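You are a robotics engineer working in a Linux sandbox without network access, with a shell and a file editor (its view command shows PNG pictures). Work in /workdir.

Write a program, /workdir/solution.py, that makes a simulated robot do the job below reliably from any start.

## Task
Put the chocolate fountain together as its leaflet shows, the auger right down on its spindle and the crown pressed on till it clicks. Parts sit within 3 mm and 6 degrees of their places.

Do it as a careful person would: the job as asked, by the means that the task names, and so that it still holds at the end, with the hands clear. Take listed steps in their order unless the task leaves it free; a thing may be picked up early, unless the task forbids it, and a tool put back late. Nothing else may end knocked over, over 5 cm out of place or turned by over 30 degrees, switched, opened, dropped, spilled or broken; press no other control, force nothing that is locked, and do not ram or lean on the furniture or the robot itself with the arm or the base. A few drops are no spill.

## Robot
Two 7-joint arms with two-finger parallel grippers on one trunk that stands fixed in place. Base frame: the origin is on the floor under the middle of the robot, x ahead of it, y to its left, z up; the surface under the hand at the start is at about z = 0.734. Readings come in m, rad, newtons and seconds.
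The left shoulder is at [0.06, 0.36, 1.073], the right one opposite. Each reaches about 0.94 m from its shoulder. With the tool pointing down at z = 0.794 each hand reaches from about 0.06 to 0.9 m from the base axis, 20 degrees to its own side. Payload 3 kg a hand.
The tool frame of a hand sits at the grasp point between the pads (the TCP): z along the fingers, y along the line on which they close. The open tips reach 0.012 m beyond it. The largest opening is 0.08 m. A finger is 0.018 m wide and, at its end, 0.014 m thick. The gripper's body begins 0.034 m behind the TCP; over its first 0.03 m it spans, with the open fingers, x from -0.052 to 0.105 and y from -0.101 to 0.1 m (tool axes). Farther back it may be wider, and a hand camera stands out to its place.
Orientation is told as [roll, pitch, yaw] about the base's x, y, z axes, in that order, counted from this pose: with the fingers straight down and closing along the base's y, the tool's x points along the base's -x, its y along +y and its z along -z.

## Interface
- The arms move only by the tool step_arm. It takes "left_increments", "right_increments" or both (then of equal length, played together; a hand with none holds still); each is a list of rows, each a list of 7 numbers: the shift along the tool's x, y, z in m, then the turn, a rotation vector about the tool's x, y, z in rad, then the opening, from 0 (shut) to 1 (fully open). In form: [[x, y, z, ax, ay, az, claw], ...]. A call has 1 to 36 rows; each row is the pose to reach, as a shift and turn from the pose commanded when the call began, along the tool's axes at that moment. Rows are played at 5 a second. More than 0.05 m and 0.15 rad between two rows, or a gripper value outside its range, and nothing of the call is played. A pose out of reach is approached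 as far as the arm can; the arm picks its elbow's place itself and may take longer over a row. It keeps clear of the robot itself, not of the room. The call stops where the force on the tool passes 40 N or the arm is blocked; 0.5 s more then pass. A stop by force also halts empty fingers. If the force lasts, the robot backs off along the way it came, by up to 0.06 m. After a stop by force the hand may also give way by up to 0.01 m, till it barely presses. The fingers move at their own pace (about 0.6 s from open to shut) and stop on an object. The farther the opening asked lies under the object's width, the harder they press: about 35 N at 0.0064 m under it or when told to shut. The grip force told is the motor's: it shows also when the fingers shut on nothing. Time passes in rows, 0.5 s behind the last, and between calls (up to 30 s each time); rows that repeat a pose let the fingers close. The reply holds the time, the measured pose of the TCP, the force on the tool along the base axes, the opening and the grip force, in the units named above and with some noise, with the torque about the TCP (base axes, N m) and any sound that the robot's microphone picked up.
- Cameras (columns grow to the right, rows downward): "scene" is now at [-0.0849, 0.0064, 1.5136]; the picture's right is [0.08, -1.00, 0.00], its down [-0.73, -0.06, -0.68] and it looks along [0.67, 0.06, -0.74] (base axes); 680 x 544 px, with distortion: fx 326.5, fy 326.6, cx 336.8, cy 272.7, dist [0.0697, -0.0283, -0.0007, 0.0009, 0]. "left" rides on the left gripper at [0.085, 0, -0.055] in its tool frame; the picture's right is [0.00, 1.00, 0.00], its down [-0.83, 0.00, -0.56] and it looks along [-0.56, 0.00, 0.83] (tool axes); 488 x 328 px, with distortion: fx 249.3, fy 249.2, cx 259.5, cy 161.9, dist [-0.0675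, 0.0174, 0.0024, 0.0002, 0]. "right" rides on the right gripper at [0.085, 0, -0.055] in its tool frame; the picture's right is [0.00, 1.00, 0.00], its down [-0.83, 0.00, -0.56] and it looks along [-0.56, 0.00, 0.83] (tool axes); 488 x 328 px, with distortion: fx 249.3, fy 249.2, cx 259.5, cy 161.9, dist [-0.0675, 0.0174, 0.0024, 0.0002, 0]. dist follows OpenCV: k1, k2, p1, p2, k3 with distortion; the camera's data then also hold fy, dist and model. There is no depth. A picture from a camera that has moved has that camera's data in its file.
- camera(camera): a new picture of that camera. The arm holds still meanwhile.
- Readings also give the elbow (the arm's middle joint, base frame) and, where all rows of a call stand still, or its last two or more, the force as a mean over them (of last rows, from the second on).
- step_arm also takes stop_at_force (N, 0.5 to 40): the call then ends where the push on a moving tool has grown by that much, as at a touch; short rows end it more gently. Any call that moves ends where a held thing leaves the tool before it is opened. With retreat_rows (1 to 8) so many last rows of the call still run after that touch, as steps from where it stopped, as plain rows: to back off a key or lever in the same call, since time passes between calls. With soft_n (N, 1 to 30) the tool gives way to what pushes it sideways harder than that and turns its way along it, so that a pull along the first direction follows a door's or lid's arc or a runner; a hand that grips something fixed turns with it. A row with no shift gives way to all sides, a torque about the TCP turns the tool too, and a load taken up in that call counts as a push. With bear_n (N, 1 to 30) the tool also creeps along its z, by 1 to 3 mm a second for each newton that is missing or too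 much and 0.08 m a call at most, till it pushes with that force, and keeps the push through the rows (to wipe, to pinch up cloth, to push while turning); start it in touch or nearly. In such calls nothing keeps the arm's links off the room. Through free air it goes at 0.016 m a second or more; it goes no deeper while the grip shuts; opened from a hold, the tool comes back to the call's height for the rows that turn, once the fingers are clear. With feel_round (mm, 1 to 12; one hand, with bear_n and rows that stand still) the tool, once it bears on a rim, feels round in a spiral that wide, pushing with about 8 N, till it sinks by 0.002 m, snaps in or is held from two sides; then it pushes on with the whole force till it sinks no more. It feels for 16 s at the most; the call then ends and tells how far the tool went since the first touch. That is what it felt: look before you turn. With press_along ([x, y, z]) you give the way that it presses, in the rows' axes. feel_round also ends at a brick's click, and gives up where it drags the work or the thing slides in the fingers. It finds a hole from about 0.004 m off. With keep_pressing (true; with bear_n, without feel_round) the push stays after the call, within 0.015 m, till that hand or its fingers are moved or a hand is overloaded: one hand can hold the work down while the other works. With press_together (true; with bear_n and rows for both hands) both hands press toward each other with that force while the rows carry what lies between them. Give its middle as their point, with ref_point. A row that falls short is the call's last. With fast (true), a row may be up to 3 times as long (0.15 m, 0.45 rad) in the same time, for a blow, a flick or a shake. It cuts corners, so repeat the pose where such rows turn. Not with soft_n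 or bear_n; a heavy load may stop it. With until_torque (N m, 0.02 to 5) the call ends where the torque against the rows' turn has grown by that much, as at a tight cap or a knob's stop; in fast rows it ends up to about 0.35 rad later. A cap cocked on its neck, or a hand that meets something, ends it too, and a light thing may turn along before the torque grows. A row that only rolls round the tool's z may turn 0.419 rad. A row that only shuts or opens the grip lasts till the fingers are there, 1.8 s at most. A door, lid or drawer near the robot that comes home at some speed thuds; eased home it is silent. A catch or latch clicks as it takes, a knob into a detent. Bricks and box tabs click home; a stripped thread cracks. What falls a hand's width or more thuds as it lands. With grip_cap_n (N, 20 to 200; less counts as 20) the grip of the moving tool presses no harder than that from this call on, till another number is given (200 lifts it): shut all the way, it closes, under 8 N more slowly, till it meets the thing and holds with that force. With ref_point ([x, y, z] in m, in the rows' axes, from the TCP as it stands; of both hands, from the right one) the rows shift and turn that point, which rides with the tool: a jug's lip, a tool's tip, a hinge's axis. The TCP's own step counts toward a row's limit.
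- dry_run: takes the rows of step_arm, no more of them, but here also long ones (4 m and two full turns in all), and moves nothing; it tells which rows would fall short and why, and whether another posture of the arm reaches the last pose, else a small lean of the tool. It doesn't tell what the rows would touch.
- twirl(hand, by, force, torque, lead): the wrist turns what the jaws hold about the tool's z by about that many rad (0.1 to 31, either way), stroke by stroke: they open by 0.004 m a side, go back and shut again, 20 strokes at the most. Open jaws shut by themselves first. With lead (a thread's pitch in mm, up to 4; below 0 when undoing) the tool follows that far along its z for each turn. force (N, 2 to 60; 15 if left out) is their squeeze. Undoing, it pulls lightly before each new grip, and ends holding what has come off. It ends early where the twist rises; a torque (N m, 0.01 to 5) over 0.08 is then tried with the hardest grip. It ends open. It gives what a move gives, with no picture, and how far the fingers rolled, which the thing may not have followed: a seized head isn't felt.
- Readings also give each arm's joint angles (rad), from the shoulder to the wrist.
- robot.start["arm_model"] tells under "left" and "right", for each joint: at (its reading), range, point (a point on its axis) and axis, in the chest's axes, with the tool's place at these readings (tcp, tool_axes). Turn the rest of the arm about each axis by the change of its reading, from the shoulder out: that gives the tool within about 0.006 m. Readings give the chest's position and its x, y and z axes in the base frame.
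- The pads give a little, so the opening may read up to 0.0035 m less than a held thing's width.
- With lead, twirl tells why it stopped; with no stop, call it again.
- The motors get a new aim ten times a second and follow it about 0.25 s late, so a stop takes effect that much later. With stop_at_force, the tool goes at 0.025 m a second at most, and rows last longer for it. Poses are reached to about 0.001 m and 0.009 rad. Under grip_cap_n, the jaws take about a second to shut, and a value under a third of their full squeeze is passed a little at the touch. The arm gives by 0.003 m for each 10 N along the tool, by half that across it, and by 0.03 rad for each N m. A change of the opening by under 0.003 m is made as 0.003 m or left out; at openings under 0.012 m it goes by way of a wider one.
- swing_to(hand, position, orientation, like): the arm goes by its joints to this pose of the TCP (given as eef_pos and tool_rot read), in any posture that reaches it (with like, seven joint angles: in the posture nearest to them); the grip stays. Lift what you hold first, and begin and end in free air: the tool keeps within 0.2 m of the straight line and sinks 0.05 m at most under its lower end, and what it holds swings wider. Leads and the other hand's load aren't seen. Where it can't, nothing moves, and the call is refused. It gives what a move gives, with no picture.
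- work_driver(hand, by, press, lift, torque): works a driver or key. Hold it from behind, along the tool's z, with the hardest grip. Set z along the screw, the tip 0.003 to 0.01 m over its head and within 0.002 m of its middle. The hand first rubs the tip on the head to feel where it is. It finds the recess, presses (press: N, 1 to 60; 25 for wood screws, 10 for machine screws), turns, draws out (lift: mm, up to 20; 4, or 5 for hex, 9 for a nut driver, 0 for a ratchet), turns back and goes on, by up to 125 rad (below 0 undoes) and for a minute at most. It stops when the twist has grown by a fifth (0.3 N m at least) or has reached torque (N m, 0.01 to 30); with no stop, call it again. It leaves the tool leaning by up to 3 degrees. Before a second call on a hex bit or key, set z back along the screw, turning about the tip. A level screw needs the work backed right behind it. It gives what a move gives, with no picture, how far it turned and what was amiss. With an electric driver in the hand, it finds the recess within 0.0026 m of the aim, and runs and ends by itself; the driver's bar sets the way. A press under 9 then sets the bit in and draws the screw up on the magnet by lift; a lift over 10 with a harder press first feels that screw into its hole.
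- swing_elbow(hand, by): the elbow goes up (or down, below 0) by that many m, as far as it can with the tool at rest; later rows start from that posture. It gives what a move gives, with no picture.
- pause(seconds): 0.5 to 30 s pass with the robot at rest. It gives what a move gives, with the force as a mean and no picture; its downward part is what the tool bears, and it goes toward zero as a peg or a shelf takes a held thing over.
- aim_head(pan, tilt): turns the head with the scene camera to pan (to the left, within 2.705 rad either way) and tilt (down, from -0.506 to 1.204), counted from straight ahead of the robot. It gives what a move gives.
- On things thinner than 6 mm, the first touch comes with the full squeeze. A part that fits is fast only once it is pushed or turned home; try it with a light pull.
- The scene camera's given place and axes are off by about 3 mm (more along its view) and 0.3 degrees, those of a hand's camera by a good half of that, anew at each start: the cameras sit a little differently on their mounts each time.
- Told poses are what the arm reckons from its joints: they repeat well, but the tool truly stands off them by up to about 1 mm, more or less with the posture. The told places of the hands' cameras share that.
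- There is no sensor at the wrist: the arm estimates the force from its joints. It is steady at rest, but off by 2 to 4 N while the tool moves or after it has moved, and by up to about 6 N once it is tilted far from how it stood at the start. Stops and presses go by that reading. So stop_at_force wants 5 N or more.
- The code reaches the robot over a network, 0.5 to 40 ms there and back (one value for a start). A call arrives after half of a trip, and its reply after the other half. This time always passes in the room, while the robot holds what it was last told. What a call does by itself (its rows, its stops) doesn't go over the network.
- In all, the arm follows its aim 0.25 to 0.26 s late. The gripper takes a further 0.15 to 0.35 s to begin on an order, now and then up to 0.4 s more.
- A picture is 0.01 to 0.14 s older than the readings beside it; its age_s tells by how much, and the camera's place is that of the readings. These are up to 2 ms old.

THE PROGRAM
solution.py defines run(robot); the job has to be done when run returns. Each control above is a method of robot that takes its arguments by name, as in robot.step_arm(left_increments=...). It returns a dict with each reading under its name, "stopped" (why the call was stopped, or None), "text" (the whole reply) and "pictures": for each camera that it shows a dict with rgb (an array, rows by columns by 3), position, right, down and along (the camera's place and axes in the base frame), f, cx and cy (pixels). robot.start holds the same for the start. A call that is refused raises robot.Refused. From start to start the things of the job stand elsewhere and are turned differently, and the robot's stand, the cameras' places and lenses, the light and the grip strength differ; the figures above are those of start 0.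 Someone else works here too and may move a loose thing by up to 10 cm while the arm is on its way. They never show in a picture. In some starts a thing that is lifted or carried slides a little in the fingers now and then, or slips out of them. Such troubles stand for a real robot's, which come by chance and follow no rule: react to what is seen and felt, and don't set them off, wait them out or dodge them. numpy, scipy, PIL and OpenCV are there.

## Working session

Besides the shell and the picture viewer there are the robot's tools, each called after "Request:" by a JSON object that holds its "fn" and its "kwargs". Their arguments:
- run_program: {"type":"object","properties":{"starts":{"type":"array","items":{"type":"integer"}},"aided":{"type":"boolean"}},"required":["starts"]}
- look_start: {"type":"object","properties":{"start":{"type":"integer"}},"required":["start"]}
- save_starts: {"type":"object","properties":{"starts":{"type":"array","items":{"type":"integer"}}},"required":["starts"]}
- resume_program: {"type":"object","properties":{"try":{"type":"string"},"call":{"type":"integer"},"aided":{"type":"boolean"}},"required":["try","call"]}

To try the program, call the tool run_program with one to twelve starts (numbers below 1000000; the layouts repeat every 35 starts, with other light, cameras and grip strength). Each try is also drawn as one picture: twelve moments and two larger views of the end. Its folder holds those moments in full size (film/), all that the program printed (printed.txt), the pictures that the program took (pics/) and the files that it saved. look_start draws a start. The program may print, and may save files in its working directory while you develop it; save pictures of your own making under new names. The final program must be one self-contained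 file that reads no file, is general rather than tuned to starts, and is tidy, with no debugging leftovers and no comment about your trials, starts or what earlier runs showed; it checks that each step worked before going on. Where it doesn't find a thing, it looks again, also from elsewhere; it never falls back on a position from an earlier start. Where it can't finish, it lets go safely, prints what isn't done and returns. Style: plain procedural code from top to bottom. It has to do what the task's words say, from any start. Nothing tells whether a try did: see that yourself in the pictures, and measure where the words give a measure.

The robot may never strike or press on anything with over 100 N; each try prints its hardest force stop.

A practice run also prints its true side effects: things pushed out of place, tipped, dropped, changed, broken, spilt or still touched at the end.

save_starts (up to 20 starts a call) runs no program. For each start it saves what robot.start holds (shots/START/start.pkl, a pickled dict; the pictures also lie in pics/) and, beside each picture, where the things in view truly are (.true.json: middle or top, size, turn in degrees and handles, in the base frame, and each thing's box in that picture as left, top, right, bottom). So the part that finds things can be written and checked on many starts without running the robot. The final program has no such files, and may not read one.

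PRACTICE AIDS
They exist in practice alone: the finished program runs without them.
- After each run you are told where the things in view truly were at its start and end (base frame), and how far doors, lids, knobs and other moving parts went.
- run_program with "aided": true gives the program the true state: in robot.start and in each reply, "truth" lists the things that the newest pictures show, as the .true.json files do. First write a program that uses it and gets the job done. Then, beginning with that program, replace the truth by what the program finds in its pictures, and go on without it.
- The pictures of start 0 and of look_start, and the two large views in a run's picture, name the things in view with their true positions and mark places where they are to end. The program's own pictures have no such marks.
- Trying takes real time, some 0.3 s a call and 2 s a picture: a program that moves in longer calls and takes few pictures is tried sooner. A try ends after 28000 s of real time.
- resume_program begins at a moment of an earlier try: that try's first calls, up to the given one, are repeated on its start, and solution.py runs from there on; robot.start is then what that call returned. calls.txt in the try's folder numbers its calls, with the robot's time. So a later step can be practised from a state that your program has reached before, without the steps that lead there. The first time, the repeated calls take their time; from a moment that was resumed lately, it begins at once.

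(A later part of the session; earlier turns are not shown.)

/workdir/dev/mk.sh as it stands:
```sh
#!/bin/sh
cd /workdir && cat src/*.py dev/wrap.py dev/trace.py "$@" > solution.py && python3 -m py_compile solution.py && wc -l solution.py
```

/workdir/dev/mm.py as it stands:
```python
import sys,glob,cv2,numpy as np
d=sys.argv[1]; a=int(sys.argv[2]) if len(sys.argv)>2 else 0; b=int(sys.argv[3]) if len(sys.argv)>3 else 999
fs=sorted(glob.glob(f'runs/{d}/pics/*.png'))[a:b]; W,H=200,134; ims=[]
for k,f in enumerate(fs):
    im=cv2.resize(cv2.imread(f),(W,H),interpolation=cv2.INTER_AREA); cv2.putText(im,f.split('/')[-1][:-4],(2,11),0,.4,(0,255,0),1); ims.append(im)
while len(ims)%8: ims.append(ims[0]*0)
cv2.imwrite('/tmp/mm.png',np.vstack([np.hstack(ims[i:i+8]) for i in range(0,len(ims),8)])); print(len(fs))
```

View /tmp/mm143.png

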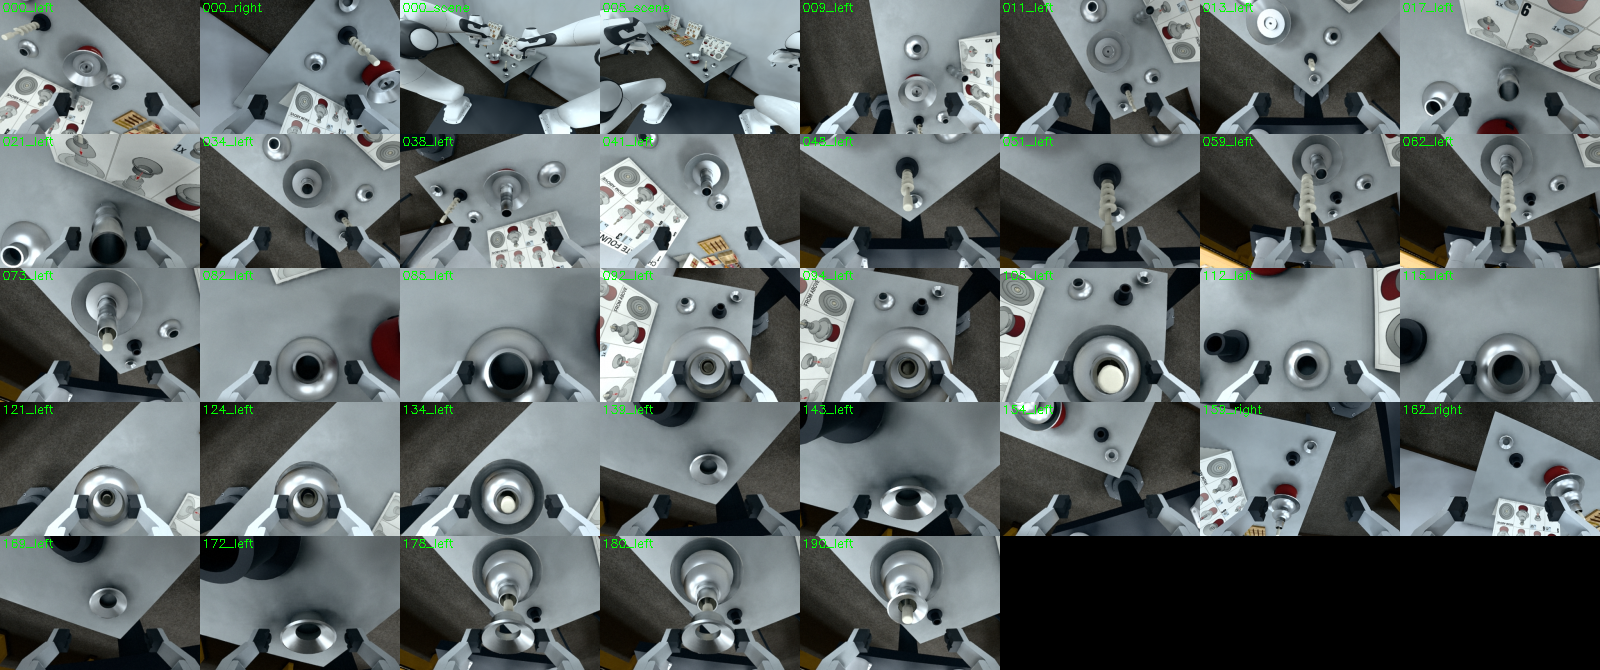

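View /tmp/mm145.png

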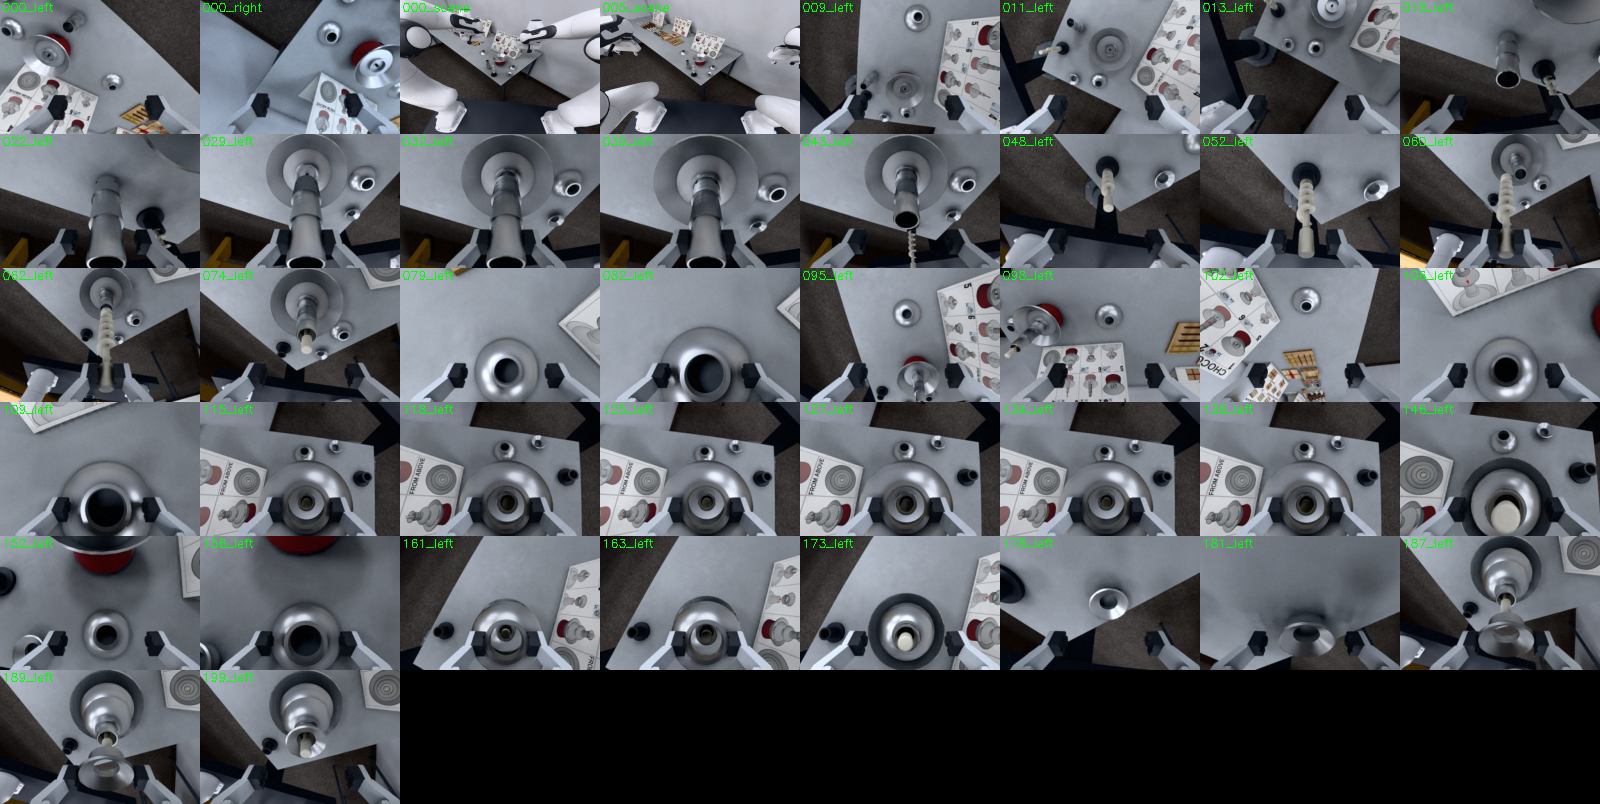

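View /tmp/mm148.png

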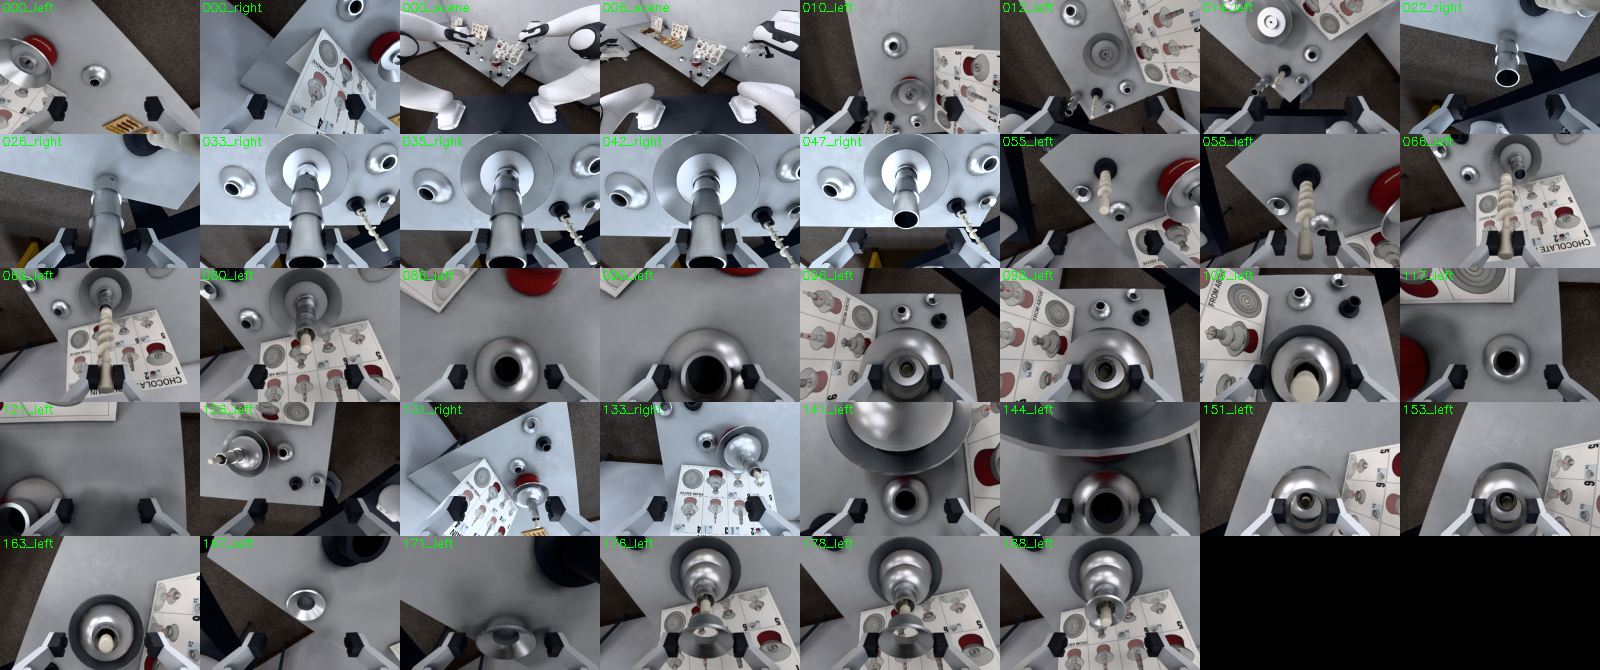

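View /tmp/mm151.png

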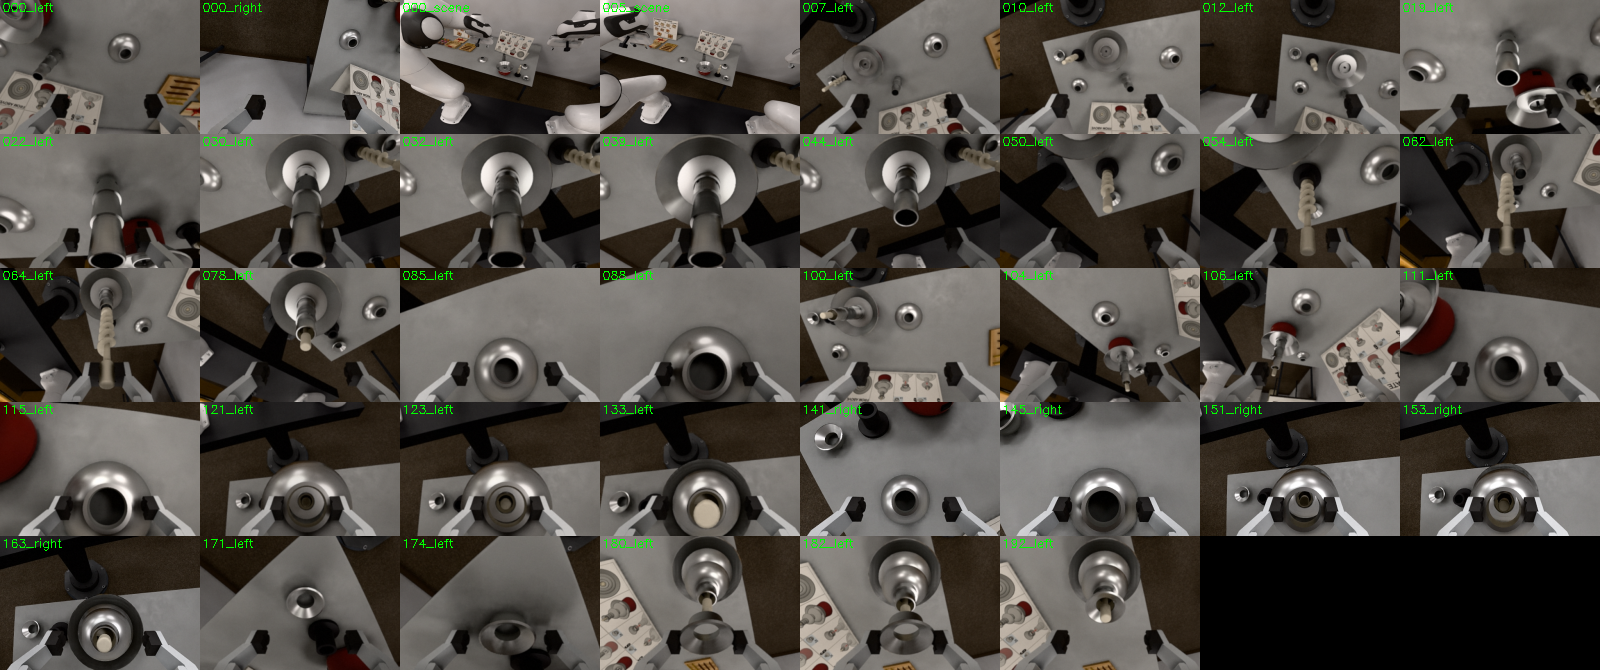

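View /tmp/mm153.png

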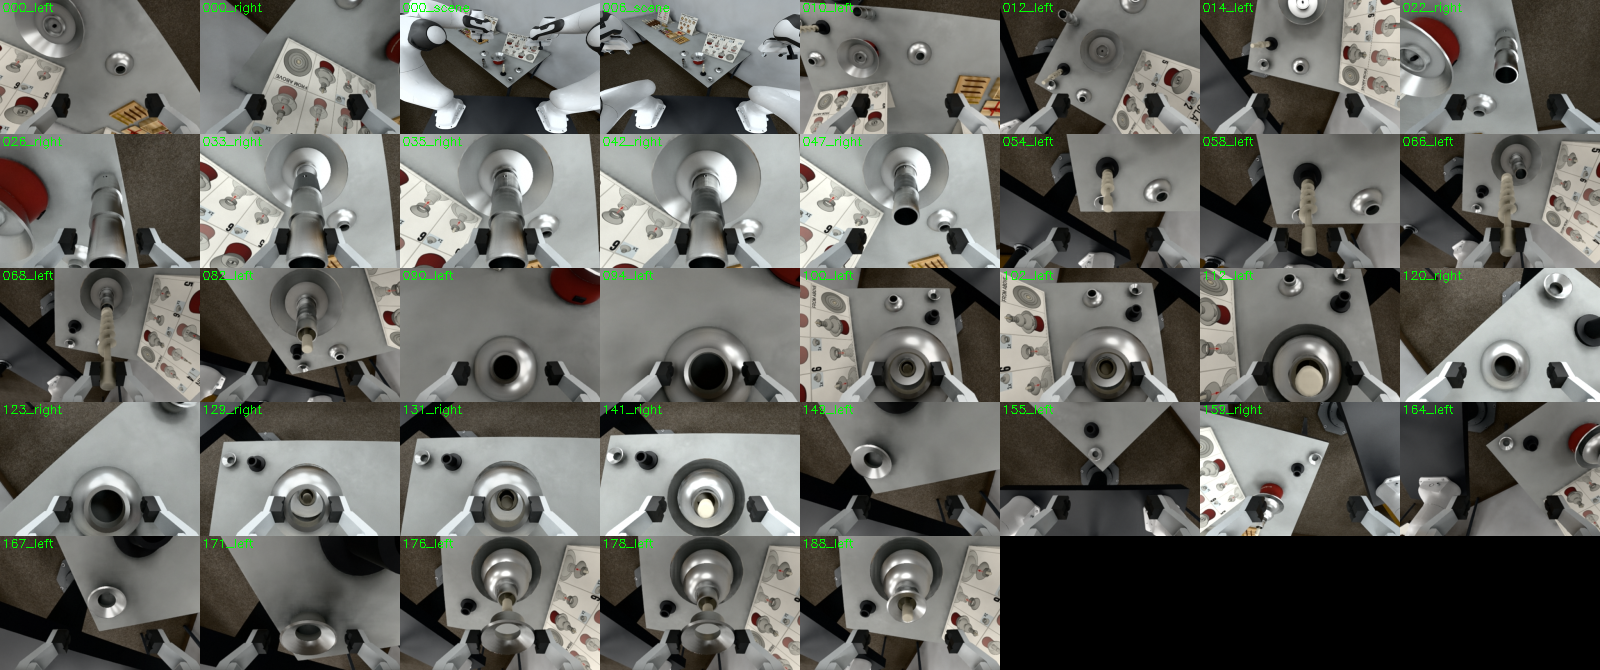

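```bash
cd /workdir && for s in 145 151; do sed -n 62,84p runs/054_start$s/calls.txt | awk '{printf "%s:%s:%s ", $1,$2,$4}'; echo; done; cat dev/wrap.py dev/trace.py | head -70; grep -l "left the tool" runs/0[34]*/log.txt | wc -l; ls runs/0[34]*/log.txt | wc -l
```

```text
62:95.9:swing_to 63:98.4:step_arm 64:98.5:camera 65:99.7:step_arm 66:102.8:step_arm 67:102.8:camera 68:103.9:step_arm 69:104.6:step_arm 70:106.2:step_arm 71:108.7:step_arm 72:110.0:step_arm 73:111.5:step_arm 74:112.7:step_arm 75:114.9:step_arm 76:116.7:swing_to 77:116.7:camera 78:118.6:swing_to 79:120.4:swing_to 80:120.4:camera 81:123.1:swing_to 82:124.9:swing_to 83:125.0:camera 84:127.6:swing_to 
62:99.6:step_arm 63:99.7:camera 64:101.3:step_arm 65:103.3:swing_to 66:104.9:swing_to 67:107.5:step_arm 68:107.5:camera 69:109.0:step_arm 70:112.2:step_arm 71:112.2:camera 72:113.3:step_arm 73:114.0:step_arm 74:115.8:step_arm 75:119.2:step_arm 76:120.8:step_arm 77:122.3:step_arm 78:123.4:step_arm 79:125.5:step_arm 80:126.9:swing_to 81:126.9:camera 82:129.4:swing_to 83:131.6:swing_to 84:131.6:camera 


# ---- development only
import pickle, sys as _sys, traceback as _tb, zlib
TN={'base':'fountain base','stand':'auger stand','column':'fountain column','auger':'fountain auger','large tier':'large fountain tier','small tier':'small fountain tier','crown':'fountain crown','leaflet':'fountain leaflet'}
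np.set_printoptions(precision=1,suppress=True,linewidth=200)
_LOG=open('log.txt','w'); _REC=[]; _T={}
def log(*a): print(*a,file=_LOG,flush=True)
class Spy:
    def __init__(s,robot):
        s.r=robot; s.start=robot.start; s.Refused=robot.Refused; s.reading=robot.start; s.upd(robot.start)
    def upd(s,r):
        T={t['name']:t for t in r.get('truth',[])}
        _T.update({n:T[t] for n,t in TN.items() if t in T}); s.fresh=[n for n in TN if TN[n] in T]
    def __getattr__(s,k):
        def call(**kw):
            st=[f for f in _tb.extract_stack()[:-1] if f.name not in('run','wrapped','<listcomp>','play','follow','look')]
            try: r=getattr(s.r,k)(**kw)
            except s.Refused as e: log('    REFUSED',k,st[-1].name,str(e)[:200]); raise
            if k=='camera':
                s.upd(r); c=kw['camera']; _T['fresh']=s.fresh
                _REC.append(dict(tag=st[-1].name,name=_T.get('part'),cam=c,pic=r['pictures'][c],reading={a:b for a,b in s.reading.items() if a not in('pictures','truth','arm_model','text')},T=dict(_T),fresh=s.fresh))
                log(f'   pic {len(_REC)-1} {c} {st[-1].name}')
            elif 'time' in r:
                s.reading=r
                if r['stopped'] or r.get('heard'): log('    STOP',st[-2].name,st[-1].name,str(r['stopped'])[:60],r.get('heard',''),r['left_force'],r['right_force'])
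            return r
        return call
def _trace(n,fmt):
    f=globals()[n]
    def wrapped(*a,**k):
        r=f(*a,**k); o=fmt(r,*a,**k)
        if o: log(o)
        return r
    globals()[n]=wrapped
def _err(name,pose):
    t=_T.get(name); c=pose[0]+pose[1]*BULK[name][-1][2]*MM/2; tilt=np.degrees(np.arccos(np.clip(pose[1][2],-1,1)))
    return f"tilt {tilt:.1f} "+(f"err {(c-t['centre'])/MM} true tilt {t['tilt']}{'' if name in _T['fresh'] else ' (stale)'}" if t else f"at {c/MM}")
_run=run
def run(robot):
    try: _run(Spy(robot))
    except Exception: log(_tb.format_exc()); raise
    finally: pickle.dump(_REC,open('rec.pkl','wb'))
def _caller(): return [f.name for f in _tb.extract_stack() if f.name not in('wrapped','<lambda>','_caller','_ff','_pf','<genexpr>','best_of','<listcomp>')][-1]
def _ff(r,views,name,pose,others,shift,*a,**k):
    c=_caller()
    if c in('search','anchored','fit_on_tower') or c=='fit_fallen' and len(views)>1: return
    return f"    fit {c} {name} {shift} m {r[1]:.2f} d {(r[0][0]-pose[0])/MM} "+_err('column' if 'neck' in name else name,r[0])
_trace('fit',_ff)
_trace('search',lambda r,w,v,n,rests,*a,**k:f"    search {n} x{len(rests)} m {r[1]:.2f} "+_err(n,r[0]))
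_trace('fit_on_tower',lambda r,w,v,n:f"    on_tower {n} m {r[1]:.2f} h {(r[0][0][2]-w['table'])/MM:.1f} "+_err(n,r[0]))
def _pf(r,w,n):
    _T['part']=n
    if r and _caller()=='bring_within_reach' or _caller().startswith('plan_'): return
    return f"PLAN {_caller()} {n} "+(f"{r['hand']} grip {r['hold'][0][0]} lean {np.degrees(r['hold'][2]):.0f} cost {r['cost']:.1f} {r['joints']}" if r else 'NONE')+f" t {w['reading']['time']}"
_trace('plan_fitting',_pf); _trace('plan_standing_up',_pf); _trace('plan_laying_free',_pf)
for _n in('reach_for','take','put_on','locate','set_aside','assemble','shift_free','clear_the_way'): _trace(_n,lambda r,robot,w,n,*a,_n=_n:f"  {'' if r and _n not in('locate','set_aside','shift_free','clear_the_way') else '!'}{_n} {n} {r}"+(f" gap {w['reading'][a[0]['hand']+'_finger_gap']} table err {(w['table']-_T['base']['foot_top_z'][0])/MM if 'base' in _T else 0:.1f}" if _n=='take' else ''))
for _n in('carry','line_up','slide_on','seen_on'): _trace(_n,lambda r,robot,w,h,n,*a,_n=_n:f"  {'' if r else '!'}{_n} {n} {r} h {held_height(w,h):.1f} F {w['reading'][h+'_force']} gap {w['reading'][h+'_finger_gap']}")
_trace('turn_till_it_drops',lambda r,robot,w,h:f"  turned h {held_height(w,h):.1f}")
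_trace('swing',lambda r,*a:None if r else '  !swing '+_caller())
_trace('press_crown',lambda r,robot,w:f"  {'' if r else '!'}press {r} t {w['reading']['time']}")
def _ft(r,w,v,n,mid,rad):
    t=_T.get(n); r=r[0]
    if t: return f"!  find {n} m {r[1]:.2f} "+_err(n,r[0])+f" r {np.linalg.norm(np.subtract(t['centre'],_T['base']['centre'])[:2])/MM:.0f} z {(t['centre'][2]-w['table'])/MM:.0f}"
_trace('find',_ft)
_trace('is_at',lambda r,w,h,p,F:None if r or w['reading']['stopped'] else f"  !short {(tool_pose(w,h)[0]-p)/MM} {np.linalg.norm(tool_pose(w,h)[1]-F):.2f} {np.array(w['reading'][h+'_joint angles'])}")
_trace('plan_drag',lambda r,w,n:r and f"DRAG {n} {(r['ends'][1]-r['ends'][0])@w['things'][n][1]*100:.0f} at {(r['ends'][0]-w['things'][n][0])@w['things'][n][1]/MM:.0f} from {w['things'][n][0]/MM} {w['things'][n][1]*100}")
8
47
```

```bash
cd /workdir && sh dev/mk.sh
```

```text
1768 solution.py
```

Request:
{"fn": "run_program", "kwargs": {"starts": [145,146,151,143,181,156]}}

```text
start 145: the program ran to its end; ended at 216 s after 140 calls; force stops 0; side effects: none; picture: runs/055_start145/film.png
truly, at the start (base frame, m): fountain base middle [0.705, 0.084, 0.775], turned 63.0 degrees; fountain column middle [0.588, 0.203, 0.796], turned -147.0 degrees; fountain auger middle [0.479, 0.126, 0.819], turned -131.0 degrees; large fountain tier middle [0.911, 0.332, 0.745], turned -19.0 degrees; small fountain tier middle [0.622, -0.075, 0.744], turned 67.0 degrees; fountain crown middle [0.496, -0.037, 0.737], turned -178.0 degrees; auger stand middle [0.479, 0.126, 0.749], turned -131.0 degrees
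truly, at the end (base frame, m): fountain base middle [0.705, 0.084, 0.775], turned 63.0 degrees; fountain column middle [0.705, 0.085, 0.862], turned -146.0 degrees; fountain auger middle [0.705, 0.084, 0.877], turned -131.0 degrees; large fountain tier middle [0.705, 0.085, 0.845], turned 37.0 degrees; small fountain tier middle [0.705, 0.085, 0.892], turned 82.0 degrees; fountain crown middle [0.705, 0.085, 0.931], turned -163.0 degrees
The fountain is put together.

start 146: the program ran to its end; ended at 292 s after 194 calls; force stops 0; side effects: none; picture: runs/055_start146/film.png
truly, at the start (base frame, m): fountain base middle [0.72, 0.035, 0.775], turned 147.0 degrees; fountain column middle [0.752, 0.314, 0.796], turned -17.0 degrees; fountain auger middle [0.555, 0.096, 0.819], turned -133.0 degrees; large fountain tier middle [0.9, 0.138, 0.745], turned 133.0 degrees; small fountain tier middle [0.523, -0.053, 0.744], turned 126.0 degrees; fountain crown middle [0.611, -0.104, 0.737], turned -140.0 degrees; auger stand middle [0.555, 0.096, 0.749], turned -133.0 degrees
truly, at the end (base frame, m): fountain base middle [0.72, 0.035, 0.775], turned 147.0 degrees; fountain column middle [0.72, 0.034, 0.862], turned -33.0 degrees; fountain auger middle [0.72, 0.035, 0.877], turned -150.0 degrees; large fountain tier middle [0.72, 0.034, 0.844], turned 52.0 degrees; small fountain tier middle [0.72, 0.034, 0.892], turned 100.0 degrees; fountain crown middle [0.72, 0.034, 0.931], turned -125.0 degrees
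The fountain is put together.

start 151: the program ran to its end; ended at 274 s after 149 calls; force stops 0; side effects: none; picture: runs/055_start151/film.png
truly, at the start (base frame, m): fountain base middle [0.509, 0.097, 0.776], turned -104.0 degrees; fountain column middle [0.673, 0.138, 0.797], turned -154.0 degrees; fountain auger middle [0.486, -0.044, 0.82], turned -99.0 degrees; large fountain tier middle [0.657, 0.394, 0.746], turned -85.0 degrees; small fountain tier middle [0.641, -0.105, 0.744], turned -87.0 degrees; fountain crown middle [0.455, -0.127, 0.738], turned 180.0 degrees; auger stand middle [0.486, -0.044, 0.75], turned -99.0 degrees
truly, at the end (base frame, m): fountain base middle [0.509, 0.097, 0.776], turned -104.0 degrees; fountain column middle [0.509, 0.097, 0.863], turned -158.0 degrees; fountain auger middle [0.509, 0.097, 0.878], turned -117.0 degrees; large fountain tier middle [0.509, 0.097, 0.845], turned -97.0 degrees; small fountain tier middle [0.509, 0.097, 0.892], turned -60.0 degrees; fountain crown middle [0.509, 0.097, 0.932], turned -165.0 degrees
The fountain is put together.

start 143: the program ran to its end; ended at 265 s after 170 calls; force stops 0; side effects: none; picture: runs/055_start143/film.png
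truly, at the start (base frame, m): fountain base middle [0.721, 0.205, 0.78], turned -138.0 degrees; fountain column middle [0.903, 0.126, 0.801], turned 17.0 degrees; fountain auger middle [0.561, 0.041, 0.824], turned -145.0 degrees; large fountain tier middle [0.872, 0.33, 0.75], turned 72.0 degrees; small fountain tier middle [0.671, -0.062, 0.749], turned 110.0 degrees; fountain crown middle [0.46, 0.019, 0.742], turned 41.0 degrees; auger stand middle [0.561, 0.041, 0.754], turned -145.0 degrees
truly, at the end (base frame, m): fountain base middle [0.721, 0.205, 0.78], turned -138.0 degrees; fountain column middle [0.721, 0.204, 0.867], turned 17.0 degrees; fountain auger middle [0.721, 0.204, 0.882], turned -130.0 degrees; large fountain tier middle [0.721, 0.204, 0.849], turned 12.0 degrees; small fountain tier middle [0.721, 0.204, 0.896], turned 131.0 degrees; fountain crown middle [0.721, 0.204, 0.936], turned 66.0 degrees
The fountain is put together.

start 181: the program ran to its end; ended at 331 s after 231 calls; force stops 0; side effects: none; picture: runs/055_start181/film.png
truly, at the start (base frame, m): fountain base middle [0.72, 0.035, 0.781], turned 147.0 degrees; fountain column middle [0.752, 0.314, 0.802], turned -17.0 degrees; fountain auger middle [0.555, 0.096, 0.825], turned -133.0 degrees; large fountain tier middle [0.9, 0.138, 0.751], turned 133.0 degrees; small fountain tier middle [0.523, -0.053, 0.749], turned 126.0 degrees; fountain crown middle [0.611, -0.104, 0.743], turned -140.0 degrees; auger stand middle [0.555, 0.096, 0.755], turned -133.0 degrees
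truly, at the end (base frame, m): fountain base middle [0.72, 0.035, 0.781], turned 147.0 degrees; fountain column middle [0.72, 0.035, 0.868], turned -33.0 degrees; fountain auger middle [0.72, 0.036, 0.883], turned -152.0 degrees; large fountain tier middle [0.72, 0.035, 0.85], turned 57.0 degrees; small fountain tier middle [0.72, 0.036, 0.897], turned 99.0 degrees; fountain crown middle [0.72, 0.035, 0.937], turned -125.0 degrees
The fountain is put together.

start 156: the program ran to its end; ended at 328 s after 211 calls; force stops 0; side effects: none; picture: runs/055_start156/film.png
truly, at the start (base frame, m): fountain base middle [0.681, -0.107, 0.787], turned -60.0 degrees; fountain column middle [0.713, 0.11, 0.808], turned 132.0 degrees; fountain auger middle [0.472, -0.153, 0.831], turned -170.0 degrees; large fountain tier middle [0.866, -0.036, 0.757], turned -44.0 degrees; small fountain tier middle [0.549, -0.285, 0.755], turned 26.0 degrees; fountain crown middle [0.33, -0.122, 0.749], turned 139.0 degrees; fountain leaflet middle [0.789, -0.352, 0.871], turned -149.0 degrees; auger stand middle [0.472, -0.153, 0.761], turned -170.0 degrees
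truly, at the end (base frame, m): fountain base middle [0.681, -0.107, 0.787], turned -60.0 degrees; fountain column middle [0.681, -0.108, 0.874], turned 104.0 degrees; fountain auger middle [0.681, -0.107, 0.889], turned -169.0 degrees; large fountain tier middle [0.681, -0.108, 0.856], turned -118.0 degrees; small fountain tier middle [0.681, -0.108, 0.903], turned 41.0 degrees; fountain crown middle [0.681, -0.108, 0.943], turned 122.0 degrees
The fountain is put together.
```

```bash
cd /workdir && for s in 143 145 146 151 181 156; do echo "== $s"; grep -E '!|left the|NONE|REFUSED|set_aside' runs/055_start$s/log.txt | cut -c1-170; done; echo; grep -h -B3 -A2 "left the tool" runs/0[234]*/log.txt | grep -E "carry|left the" | cut -c1-150 | head -60
```

```text
== 143
    REFUSED swing_to swing it found no way there; nothing moved
  !short [ 15.1  77.5 -20.6] 1.45 [0.  1.  0.3 0.5 0.3 2.1 0.8]
    STOP put_on carry stopped in row 9 (left hand): the held thing left the tool;   [1.0, 0.0, 0.8] [-0.4, -0.4, 0.3]
  !carry small tier False h 49.9 F [1.0, 0.0, 0.8] gap 0.0
  !put_on small tier False
  !locate small tier True
== 145
== 146
PLAN bring_within_reach large tier NONE t 14.6
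PLAN set_aside large tier NONE t 14.6
  !set_aside large tier False
PLAN assemble large tier NONE t 95.2
PLAN set_aside large tier left grip 32.5 lean 40 cost 2.7 [ 0.2  0.8  0.1  1.   0.5  0.8 -0.8] t 95.2
    STOP set_down carry stopped in row 5 (left hand): the held thing left the tool;   [-0.9, -2.2, -0.5] [-0.1, -0.4, 2.0]
  !carry large tier False h 41.9 F [-0.9, -2.2, -0.5] gap 0.0
  !set_aside large tier True
  !locate large tier True
PLAN assemble large tier NONE t 132.2
PLAN set_aside large tier left grip 32.5 lean 40 cost 2.9 [ 0.2  0.8  0.1  1.   0.5  0.7 -0.8] t 132.2
  !set_aside large tier True
  !locate large tier True
== 151
    STOP hold_at move_to stopped in row 4 (left hand): the held thing left the tool;   [0.1, 1.3, 2.9] [0.3, 1.6, -1.4]
  !line_up column False h 96.3 F [0.1, 1.3, 2.9] gap 0.0
  !put_on column False
  !locate column True
== 181
PLAN bring_within_reach large tier NONE t 14.3
PLAN set_aside large tier NONE t 14.3
  !set_aside large tier False
  !slide_on auger False h 205.8 F [1.3, 0.1, 1.7] gap 0.0138
  !slide_on auger False h 206.0 F [2.6, -1.6, 0.5] gap 0.0138
  !slide_on auger False h 205.8 F [3.0, -1.5, 0.4] gap 0.0138
  !slide_on auger False h 205.9 F [2.1, -1.0, 1.0] gap 0.0138
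  !slide_on auger False h 206.0 F [2.6, -0.5, 0.4] gap 0.0138
PLAN assemble large tier NONE t 130.5
PLAN set_aside large tier left grip 32.5 lean 40 cost 2.8 [ 0.2  0.8  0.1  1.   0.5  0.8 -0.8] t 130.5
  !set_aside large tier True
  !locate large tier True
    STOP put_on carry stopped in row 6 (left hand): the held thing left the tool;   [2.2, 0.4, -0.4] [0.4, 1.3, 0.0]
  !carry large tier False h 42.3 F [2.2, 0.4, -0.4] gap 0.0097
  !put_on large tier False
  !locate large tier True
  !short [ -1.1   0.6 -18.1] 0.02 [ 0.4  0.7  0.   1.3 -0.   1.2 -2.9]
== 156
PLAN bring_within_reach large tier NONE t 14.8
PLAN set_aside large tier right grip 32.5 lean -30 cost 3.1 [ 0.4  0.9 -0.   0.9 -0.1  0.9 -3. ] t 14.8
  !set_aside large tier True
  !locate large tier True
    STOP put_on carry stopped in row 8 (left hand): the held thing left the tool;   [0.3, 0.4, -1.0] [0.8, 0.9, 0.3]
  !carry column False h 94.0 F [0.3, 0.4, -1.0] gap 0.0
  !put_on column False
  !locate column True
  !reach_for crown False
  !take crown False gap 0.0801 table err 0.0
  !locate crown True

    STOP put_on carry stopped in row 9 (left hand): the held thing left the tool;   [-1.2, -0.2, 0.2] [0.8, -0.5, 0.5]
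  !carry small tier False h 119.9 F [-1.2, -0.2, 0.2] gap 0.0
    STOP put_on carry stopped in row 8 (left hand): the held thing left the tool;   [-0.2, -0.4, 0.4] [0.5, -0.9, -0.7]
  !carry small tier False h 110.5 F [-0.2, -0.4, 0.4] gap 0.0
    STOP put_on carry stopped in row 8 (left hand): the held thing left the tool;   [0.1, -0.4, 0.6] [0.7, -1.0, -1.1]
  !carry crown False h 52.1 F [0.1, -0.4, 0.6] gap 0.0306
    STOP put_on carry stopped in row 6 (left hand): the held thing left the tool;   [0.9, 0.0, -0.7] [0.0, -0.4, -1.0]
  !carry crown False h 55.3 F [0.9, 0.0, -0.7] gap 0.0294
    STOP put_on carry stopped in row 14 (left hand): the held thing left the tool; thud [1.1, 0.7, 1.5] [1.7, -0.7, -0.5]
  !carry crown False h 200.3 F [1.1, 0.7, 1.5] gap 0.0434
    STOP put_on carry stopped in row 5 (right hand): the held thing left the tool;  [0.6, 0.5, 0.4] [1.3, 2.4, 3.0]
  !carry small tier False h 24.3 F [1.3, 2.4, 3.0] gap 0.0147
    STOP set_down carry stopped in row 22 (left hand): the held thing left the tool;  [1.3, -0.8, 1.3] [0.3, -0.5, -0.3]
  !carry crown False h 59.7 F [1.3, -0.8, 1.3] gap 0.0445
    STOP lift_to move_to stopped in row 5 (left hand): the held thing left the tool;   [0.1, 0.1, -1.3] [-0.2, -0.4, 1.2]
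    STOP put_on carry stopped in row 8 (right hand): the held thing left the tool;  [0.2, 0.1, -0.1] [1.0, 0.2, 0.7]
  !carry small tier False h 117.1 F [1.0, 0.2, 0.7] gap 0.0
    STOP set_down carry stopped in row 16 (left hand): the held thing left the tool; thud [-0.4, -0.1, 0.9] [-0.2, -1.4, 1.1]
  !carry crown False h 260.5 F [-0.4, -0.1, 0.9] gap 0.0156
    STOP put_on carry stopped in row 5 (left hand): the held thing left the tool;   [0.0, 1.8, -0.5] [-0.4, 2.4, -0.9]
  !carry small tier False h 64.3 F [0.0, 1.8, -0.5] gap 0.0
    STOP put_on carry stopped in row 6 (left hand): the held thing left the tool;   [1.5, 0.1, -0.8] [0.4, -0.1, -0.7]
  !carry large tier False h 41.3 F [1.5, 0.1, -0.8] gap 0.0
    STOP lift_to move_to stopped in row 5 (left hand): the held thing left the tool;   [0.3, 0.0, 0.6] [0.8, 0.2, -0.6]
    STOP put_on carry stopped in row 7 (left hand): the held thing left the tool;   [1.3, -1.6, -1.0] [1.2, 0.1, 0.8]
  !carry small tier False h 52.1 F [1.3, -1.6, -1.0] gap 0.0
    STOP lift_to move_to stopped in row 4 (left hand): the held thing left the tool;   [-0.5, 0.4, -0.6] [0.5, 1.4, 1.8]
    STOP put_on carry stopped in row 9 (left hand): the held thing left the tool;   [-0.3, -0.5, -1.2] [-1.0, 0.0, -0.9]
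  !carry crown False h 63.2 F [-0.3, -0.5, -1.2] gap 0.0058
    STOP put_on carry stopped in row 7 (left hand): the held thing left the tool;   [1.0, -0.5, -4.2] [0.5, 1.2, 1.3]
  !carry large tier False h 64.8 F [1.0, -0.5, -4.2] gap 0.0296
    STOP set_down carry stopped in row 5 (right hand): the held thing left the tool;  [0.0, -0.4, -0.7] [0.0, 0.3, -0.5]
  !carry large tier False h 74.7 F [0.0, 0.3, -0.5] gap 0.007
    STOP set_down carry stopped in row 9 (right hand): the held thing left the tool; thud [-0.8, 0.3, -0.4] [0.7, -0.4, 0.7]
  !carry large tier False h 120.6 F [0.7, -0.4, 0.7] gap 0.0026
    STOP lift_to move_to stopped in row 4 (right hand): the held thing left the tool;  [0.7, -0.1, -1.2] [-3.6, 2.0, 0.5]
    STOP put_on carry stopped in row 6 (right hand): the held thing left the tool;  [1.1, 0.8, -0.6] [-2.4, 2.4, -1.4]
  !carry crown False h 40.3 F [-2.4, 2.4, -1.4] gap 0.0
    STOP lift_to move_to stopped in row 8 (left hand): the held thing left the tool;   [-1.3, 0.1, -0.4] [-0.5, -0.2, -0.3]
    STOP put_on carry stopped in row 8 (left hand): the held thing left the tool;   [0.9, 0.5, 1.4] [0.9, 2.1, 0.6]
  !carry small tier False h 124.3 F [0.9, 0.5, 1.4] gap 0.0047
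    STOP put_on carry stopped in row 9 (left hand): the held thing left the tool;   [-0.3, -0.1, 1.0] [1.6, 2.0, -0.2]
  !carry crown False h 124.0 F [-0.3, -0.1, 1.0] gap 0.0145
    STOP lift_to move_to stopped in row 5 (right hand): the held thing left the tool;  [0.1, -1.4, -1.3] [-2.2, -1.7, -0.7]
    STOP put_on carry stopped in row 6 (left hand): the held thing left the tool;   [-0.7, -0.1, -0.6] [-0.8, -0.8, -0.6]
  !carry large tier False h 54.0 F [-0.7, -0.1, -0.6] gap 0.0
    STOP put_on carry stopped in row 5 (left hand): the held thing left the tool;   [-2.0, -0.7, 0.1] [-0.8, -0.4, -0.2]
  !carry large tier False h 50.3 F [-2.0, -0.7, 0.1] gap 0.0348
    STOP put_on carry stopped in row 5 (left hand): the held thing left the tool;   [-0.4, 0.1, -1.6] [-2.5, 0.0, -0.3]
  !carry large tier False h 60.9 F [-0.4, 0.1, -1.6] gap 0.0216
    STOP lift_to move_to stopped in row 6 (left hand): the held thing left the tool;   [0.0, -0.1, -1.6] [-1.4, -0.1, 1.4]
    STOP lift_to move_to stopped in row 5 (left hand): the held thing left the tool;   [-1.0, -2.8, -1.7] [0.0, 2.4, -1.4]
    STOP set_down carry stopped in row 8 (left hand): the held thing left the tool;   [2.6, -0.6, -1.2] [-0.5, -1.3, 0.4]
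  !carry column False h 57.0 F [2.6, -0.6, -1.2] gap 0.0
    STOP lift_to move_to stopped in row 5 (right hand): the held thing left the tool;  [2.7, 0.2, -1.5] [-0.5, -1.7, -1.8]
    STOP lift_to move_to stopped in row 9 (right hand): the held thing left the tool; thud [1.5, -0.5, 0.4] [-0.8, -0.8, -0.7]
```

```bash
cd /workdir && awk '/PLAN assemble auger/,/assemble auger True/' runs/055_start181/log.txt | cut -c1-150; python3 dev/mm.py 055_start181 12 30
```

```text
PLAN assemble auger left grip 156 lean 0 cost 0.2 [ 0.5  0.  -0.   2.   0.   1.1 -1.1] t 52.9
   pic 10 left reach_for
    fit reach_for auger [7 7 0] m 0.46 d [-2.2  0.5  0. ] tilt 0.0 at [554.9  97.4 825.8]
    fit reach_for auger [2 2 0] m 0.46 d [-0.  0.  0.] tilt 0.0 at [554.9  97.4 825.8]
   pic 11 left reach_for
    fit reach_for auger [3 3 0] m 0.49 d [0.4 0.  0. ] tilt 0.0 at [555.3  97.4 825.8]
    fit reach_for auger [2 2 0] m 0.46 d [-0.1 -0.   0. ] tilt 0.0 at [555.2  97.3 825.8]
  reach_for auger True
  take auger True gap 0.0136 table err 0.0
  carry auger True h 229.7 F [0.9, -1.7, 0.7] gap 0.0138
   pic 12 left look_at_held
    fit look_at_held auger (1.5, 1, 0) m 0.46 d [-0.1  1.   0. ] tilt 0.4 at [ 685.    37.7 1047.5]
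    fit look_at_held auger (6, 1, 16) m 0.47 d [-0.2  0.7 -0.8] tilt 0.7 at [ 684.9   36.8 1046.6]
   pic 13 left line_up
    fit see_tower column (4, 4, 0) m 0.33 d [-0.3  0.2  0. ] tilt 0.0 at [720.1  36.7 868.8]
  line_up auger True h 218.3 F [3.5, -0.2, -1.2] gap 0.0138
    STOP lower_to feel_along stopped in row 5 (left hand): the force on the tool changed   [1.3, 0.1, 1.7] [1.6, -1.5, -0.3]
  !slide_on auger False h 205.8 F [1.3, 0.1, 1.7] gap 0.0138
  carry auger True h 230.8 F [1.8, -1.0, 0.0] gap 0.0138
   pic 14 left look_at_held
    fit look_at_held auger (1.5, 1, 0) m 0.46 d [-0.2 -0.9 -0. ] tilt 0.1 at [ 685.3   35.3 1048.6]
    fit look_at_held auger (6, 1, 16) m 0.48 d [-0.2 -1.3 -1.1] tilt 0.3 at [ 685.3   34.3 1047.5]
   pic 15 left line_up
    fit see_tower column (4, 4, 0) m 0.31 d [-0.3  0.1  0. ] tilt 0.0 at [719.9  36.8 868.8]
  line_up auger True h 218.4 F [-0.4, -1.5, -1.2] gap 0.0138
    STOP lower_to feel_along stopped in row 5 (left hand): the force on the tool changed   [2.6, -1.6, 0.5] [1.1, 0.4, 0.0]
  !slide_on auger False h 206.0 F [2.6, -1.6, 0.5] gap 0.0138
  carry auger True h 230.0 F [2.8, -1.1, -0.2] gap 0.0138
   pic 16 left look_at_held
    fit look_at_held auger (1.5, 1, 0) m 0.47 d [-0.2  1.8  0. ] tilt 0.7 at [ 686.1   36.4 1047.8]
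    fit look_at_held auger (6, 1, 16) m 0.49 d [-0.3  1.6 -0.6] tilt 1.0 at [ 686.1   35.8 1047.1]
   pic 17 left line_up
    fit see_tower column (4, 4, 0) m 0.31 d [-0.3 -0.2  0. ] tilt 0.0 at [719.5  36.6 868.8]
  line_up auger True h 218.2 F [3.6, -0.6, -1.3] gap 0.0138
    STOP lower_to feel_along stopped in row 5 (left hand): the force on the tool changed   [3.0, -1.5, 0.4] [0.2, -0.2, -0.4]
  !slide_on auger False h 205.8 F [3.0, -1.5, 0.4] gap 0.0138
  carry auger True h 229.9 F [2.7, -1.5, -1.4] gap 0.0138
   pic 18 left look_at_held
    fit look_at_held auger (1.5, 1, 0) m 0.46 d [ 0.5 -0.2 -0. ] tilt 0.5 at [ 685.4   35.2 1047.7]
    fit look_at_held auger (6, 1, 16) m 0.48 d [ 0.5 -0.5 -1. ] tilt 1.0 at [ 685.4   34.2 1046.7]
   pic 19 left line_up
    fit see_tower column (4, 4, 0) m 0.34 d [0.1 0.3 0. ] tilt 0.0 at [719.6  36.9 868.8]
  line_up auger True h 218.4 F [1.1, -1.3, 0.7] gap 0.0138
    STOP lower_to feel_along stopped in row 5 (left hand): the force on the tool changed   [2.1, -1.0, 1.0] [1.1, -0.2, -0.2]
  !slide_on auger False h 205.9 F [2.1, -1.0, 1.0] gap 0.0138
  carry auger True h 230.9 F [2.9, -0.3, 1.2] gap 0.0138
   pic 20 left look_at_held
    fit look_at_held auger (1.5, 1, 0) m 0.47 d [-0.1 -0.4  0. ] tilt 0.5 at [ 685.3   34.8 1048.7]
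    fit look_at_held auger (6, 1, 16) m 0.48 d [-0.1 -0.6 -0.6] tilt 0.8 at [ 685.4   34.2 1048.1]
   pic 21 left line_up
    fit see_tower column (4, 4, 0) m 0.34 d [ 0.5 -0.2  0. ] tilt 0.0 at [720.1  36.7 868.8]
  line_up auger True h 217.5 F [2.4, -0.5, -1.1] gap 0.0138
    STOP lower_to feel_along stopped in row 5 (left hand): the force on the tool changed   [2.6, -0.5, 0.4] [0.9, -0.6, 0.2]
  !slide_on auger False h 206.0 F [2.6, -0.5, 0.4] gap 0.0138
  carry auger True h 230.1 F [3.2, -1.0, -2.2] gap 0.0138
   pic 22 left look_at_held
    fit look_at_held auger (1.5, 1, 0) m 0.47 d [-0.1  0.1  0. ] tilt 0.5 at [ 685.6   36.  1047.9]
    fit look_at_held auger (6, 1, 16) m 0.48 d [-0.1 -0.1 -0.8] tilt 0.9 at [ 685.6   35.1 1047.1]
   pic 23 left line_up
    fit see_tower column (4, 4, 0) m 0.35 d [-0.2  0.1  0. ] tilt 0.0 at [719.9  36.8 868.8]
  line_up auger True h 218.3 F [1.7, -1.3, -0.4] gap 0.0138
    STOP lower_to feel_along stopped in row 6 (left hand): the force on the tool changed   [1.6, -1.7, 0.2] [0.9, -1.3, 0.7]
  slide_on auger True h 74.6 F [1.6, -1.7, 0.2] gap 0.0138
  turned h 65.7
  put_on auger True
   pic 24 left seen_on
    on_tower auger m 0.60 h 66.9 tilt 0.0 at [720.   37.7 884.7]
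  seen_on auger True h 113.6 F [1.7, -0.2, -1.1] gap 0.0798
  assemble auger True
18
```

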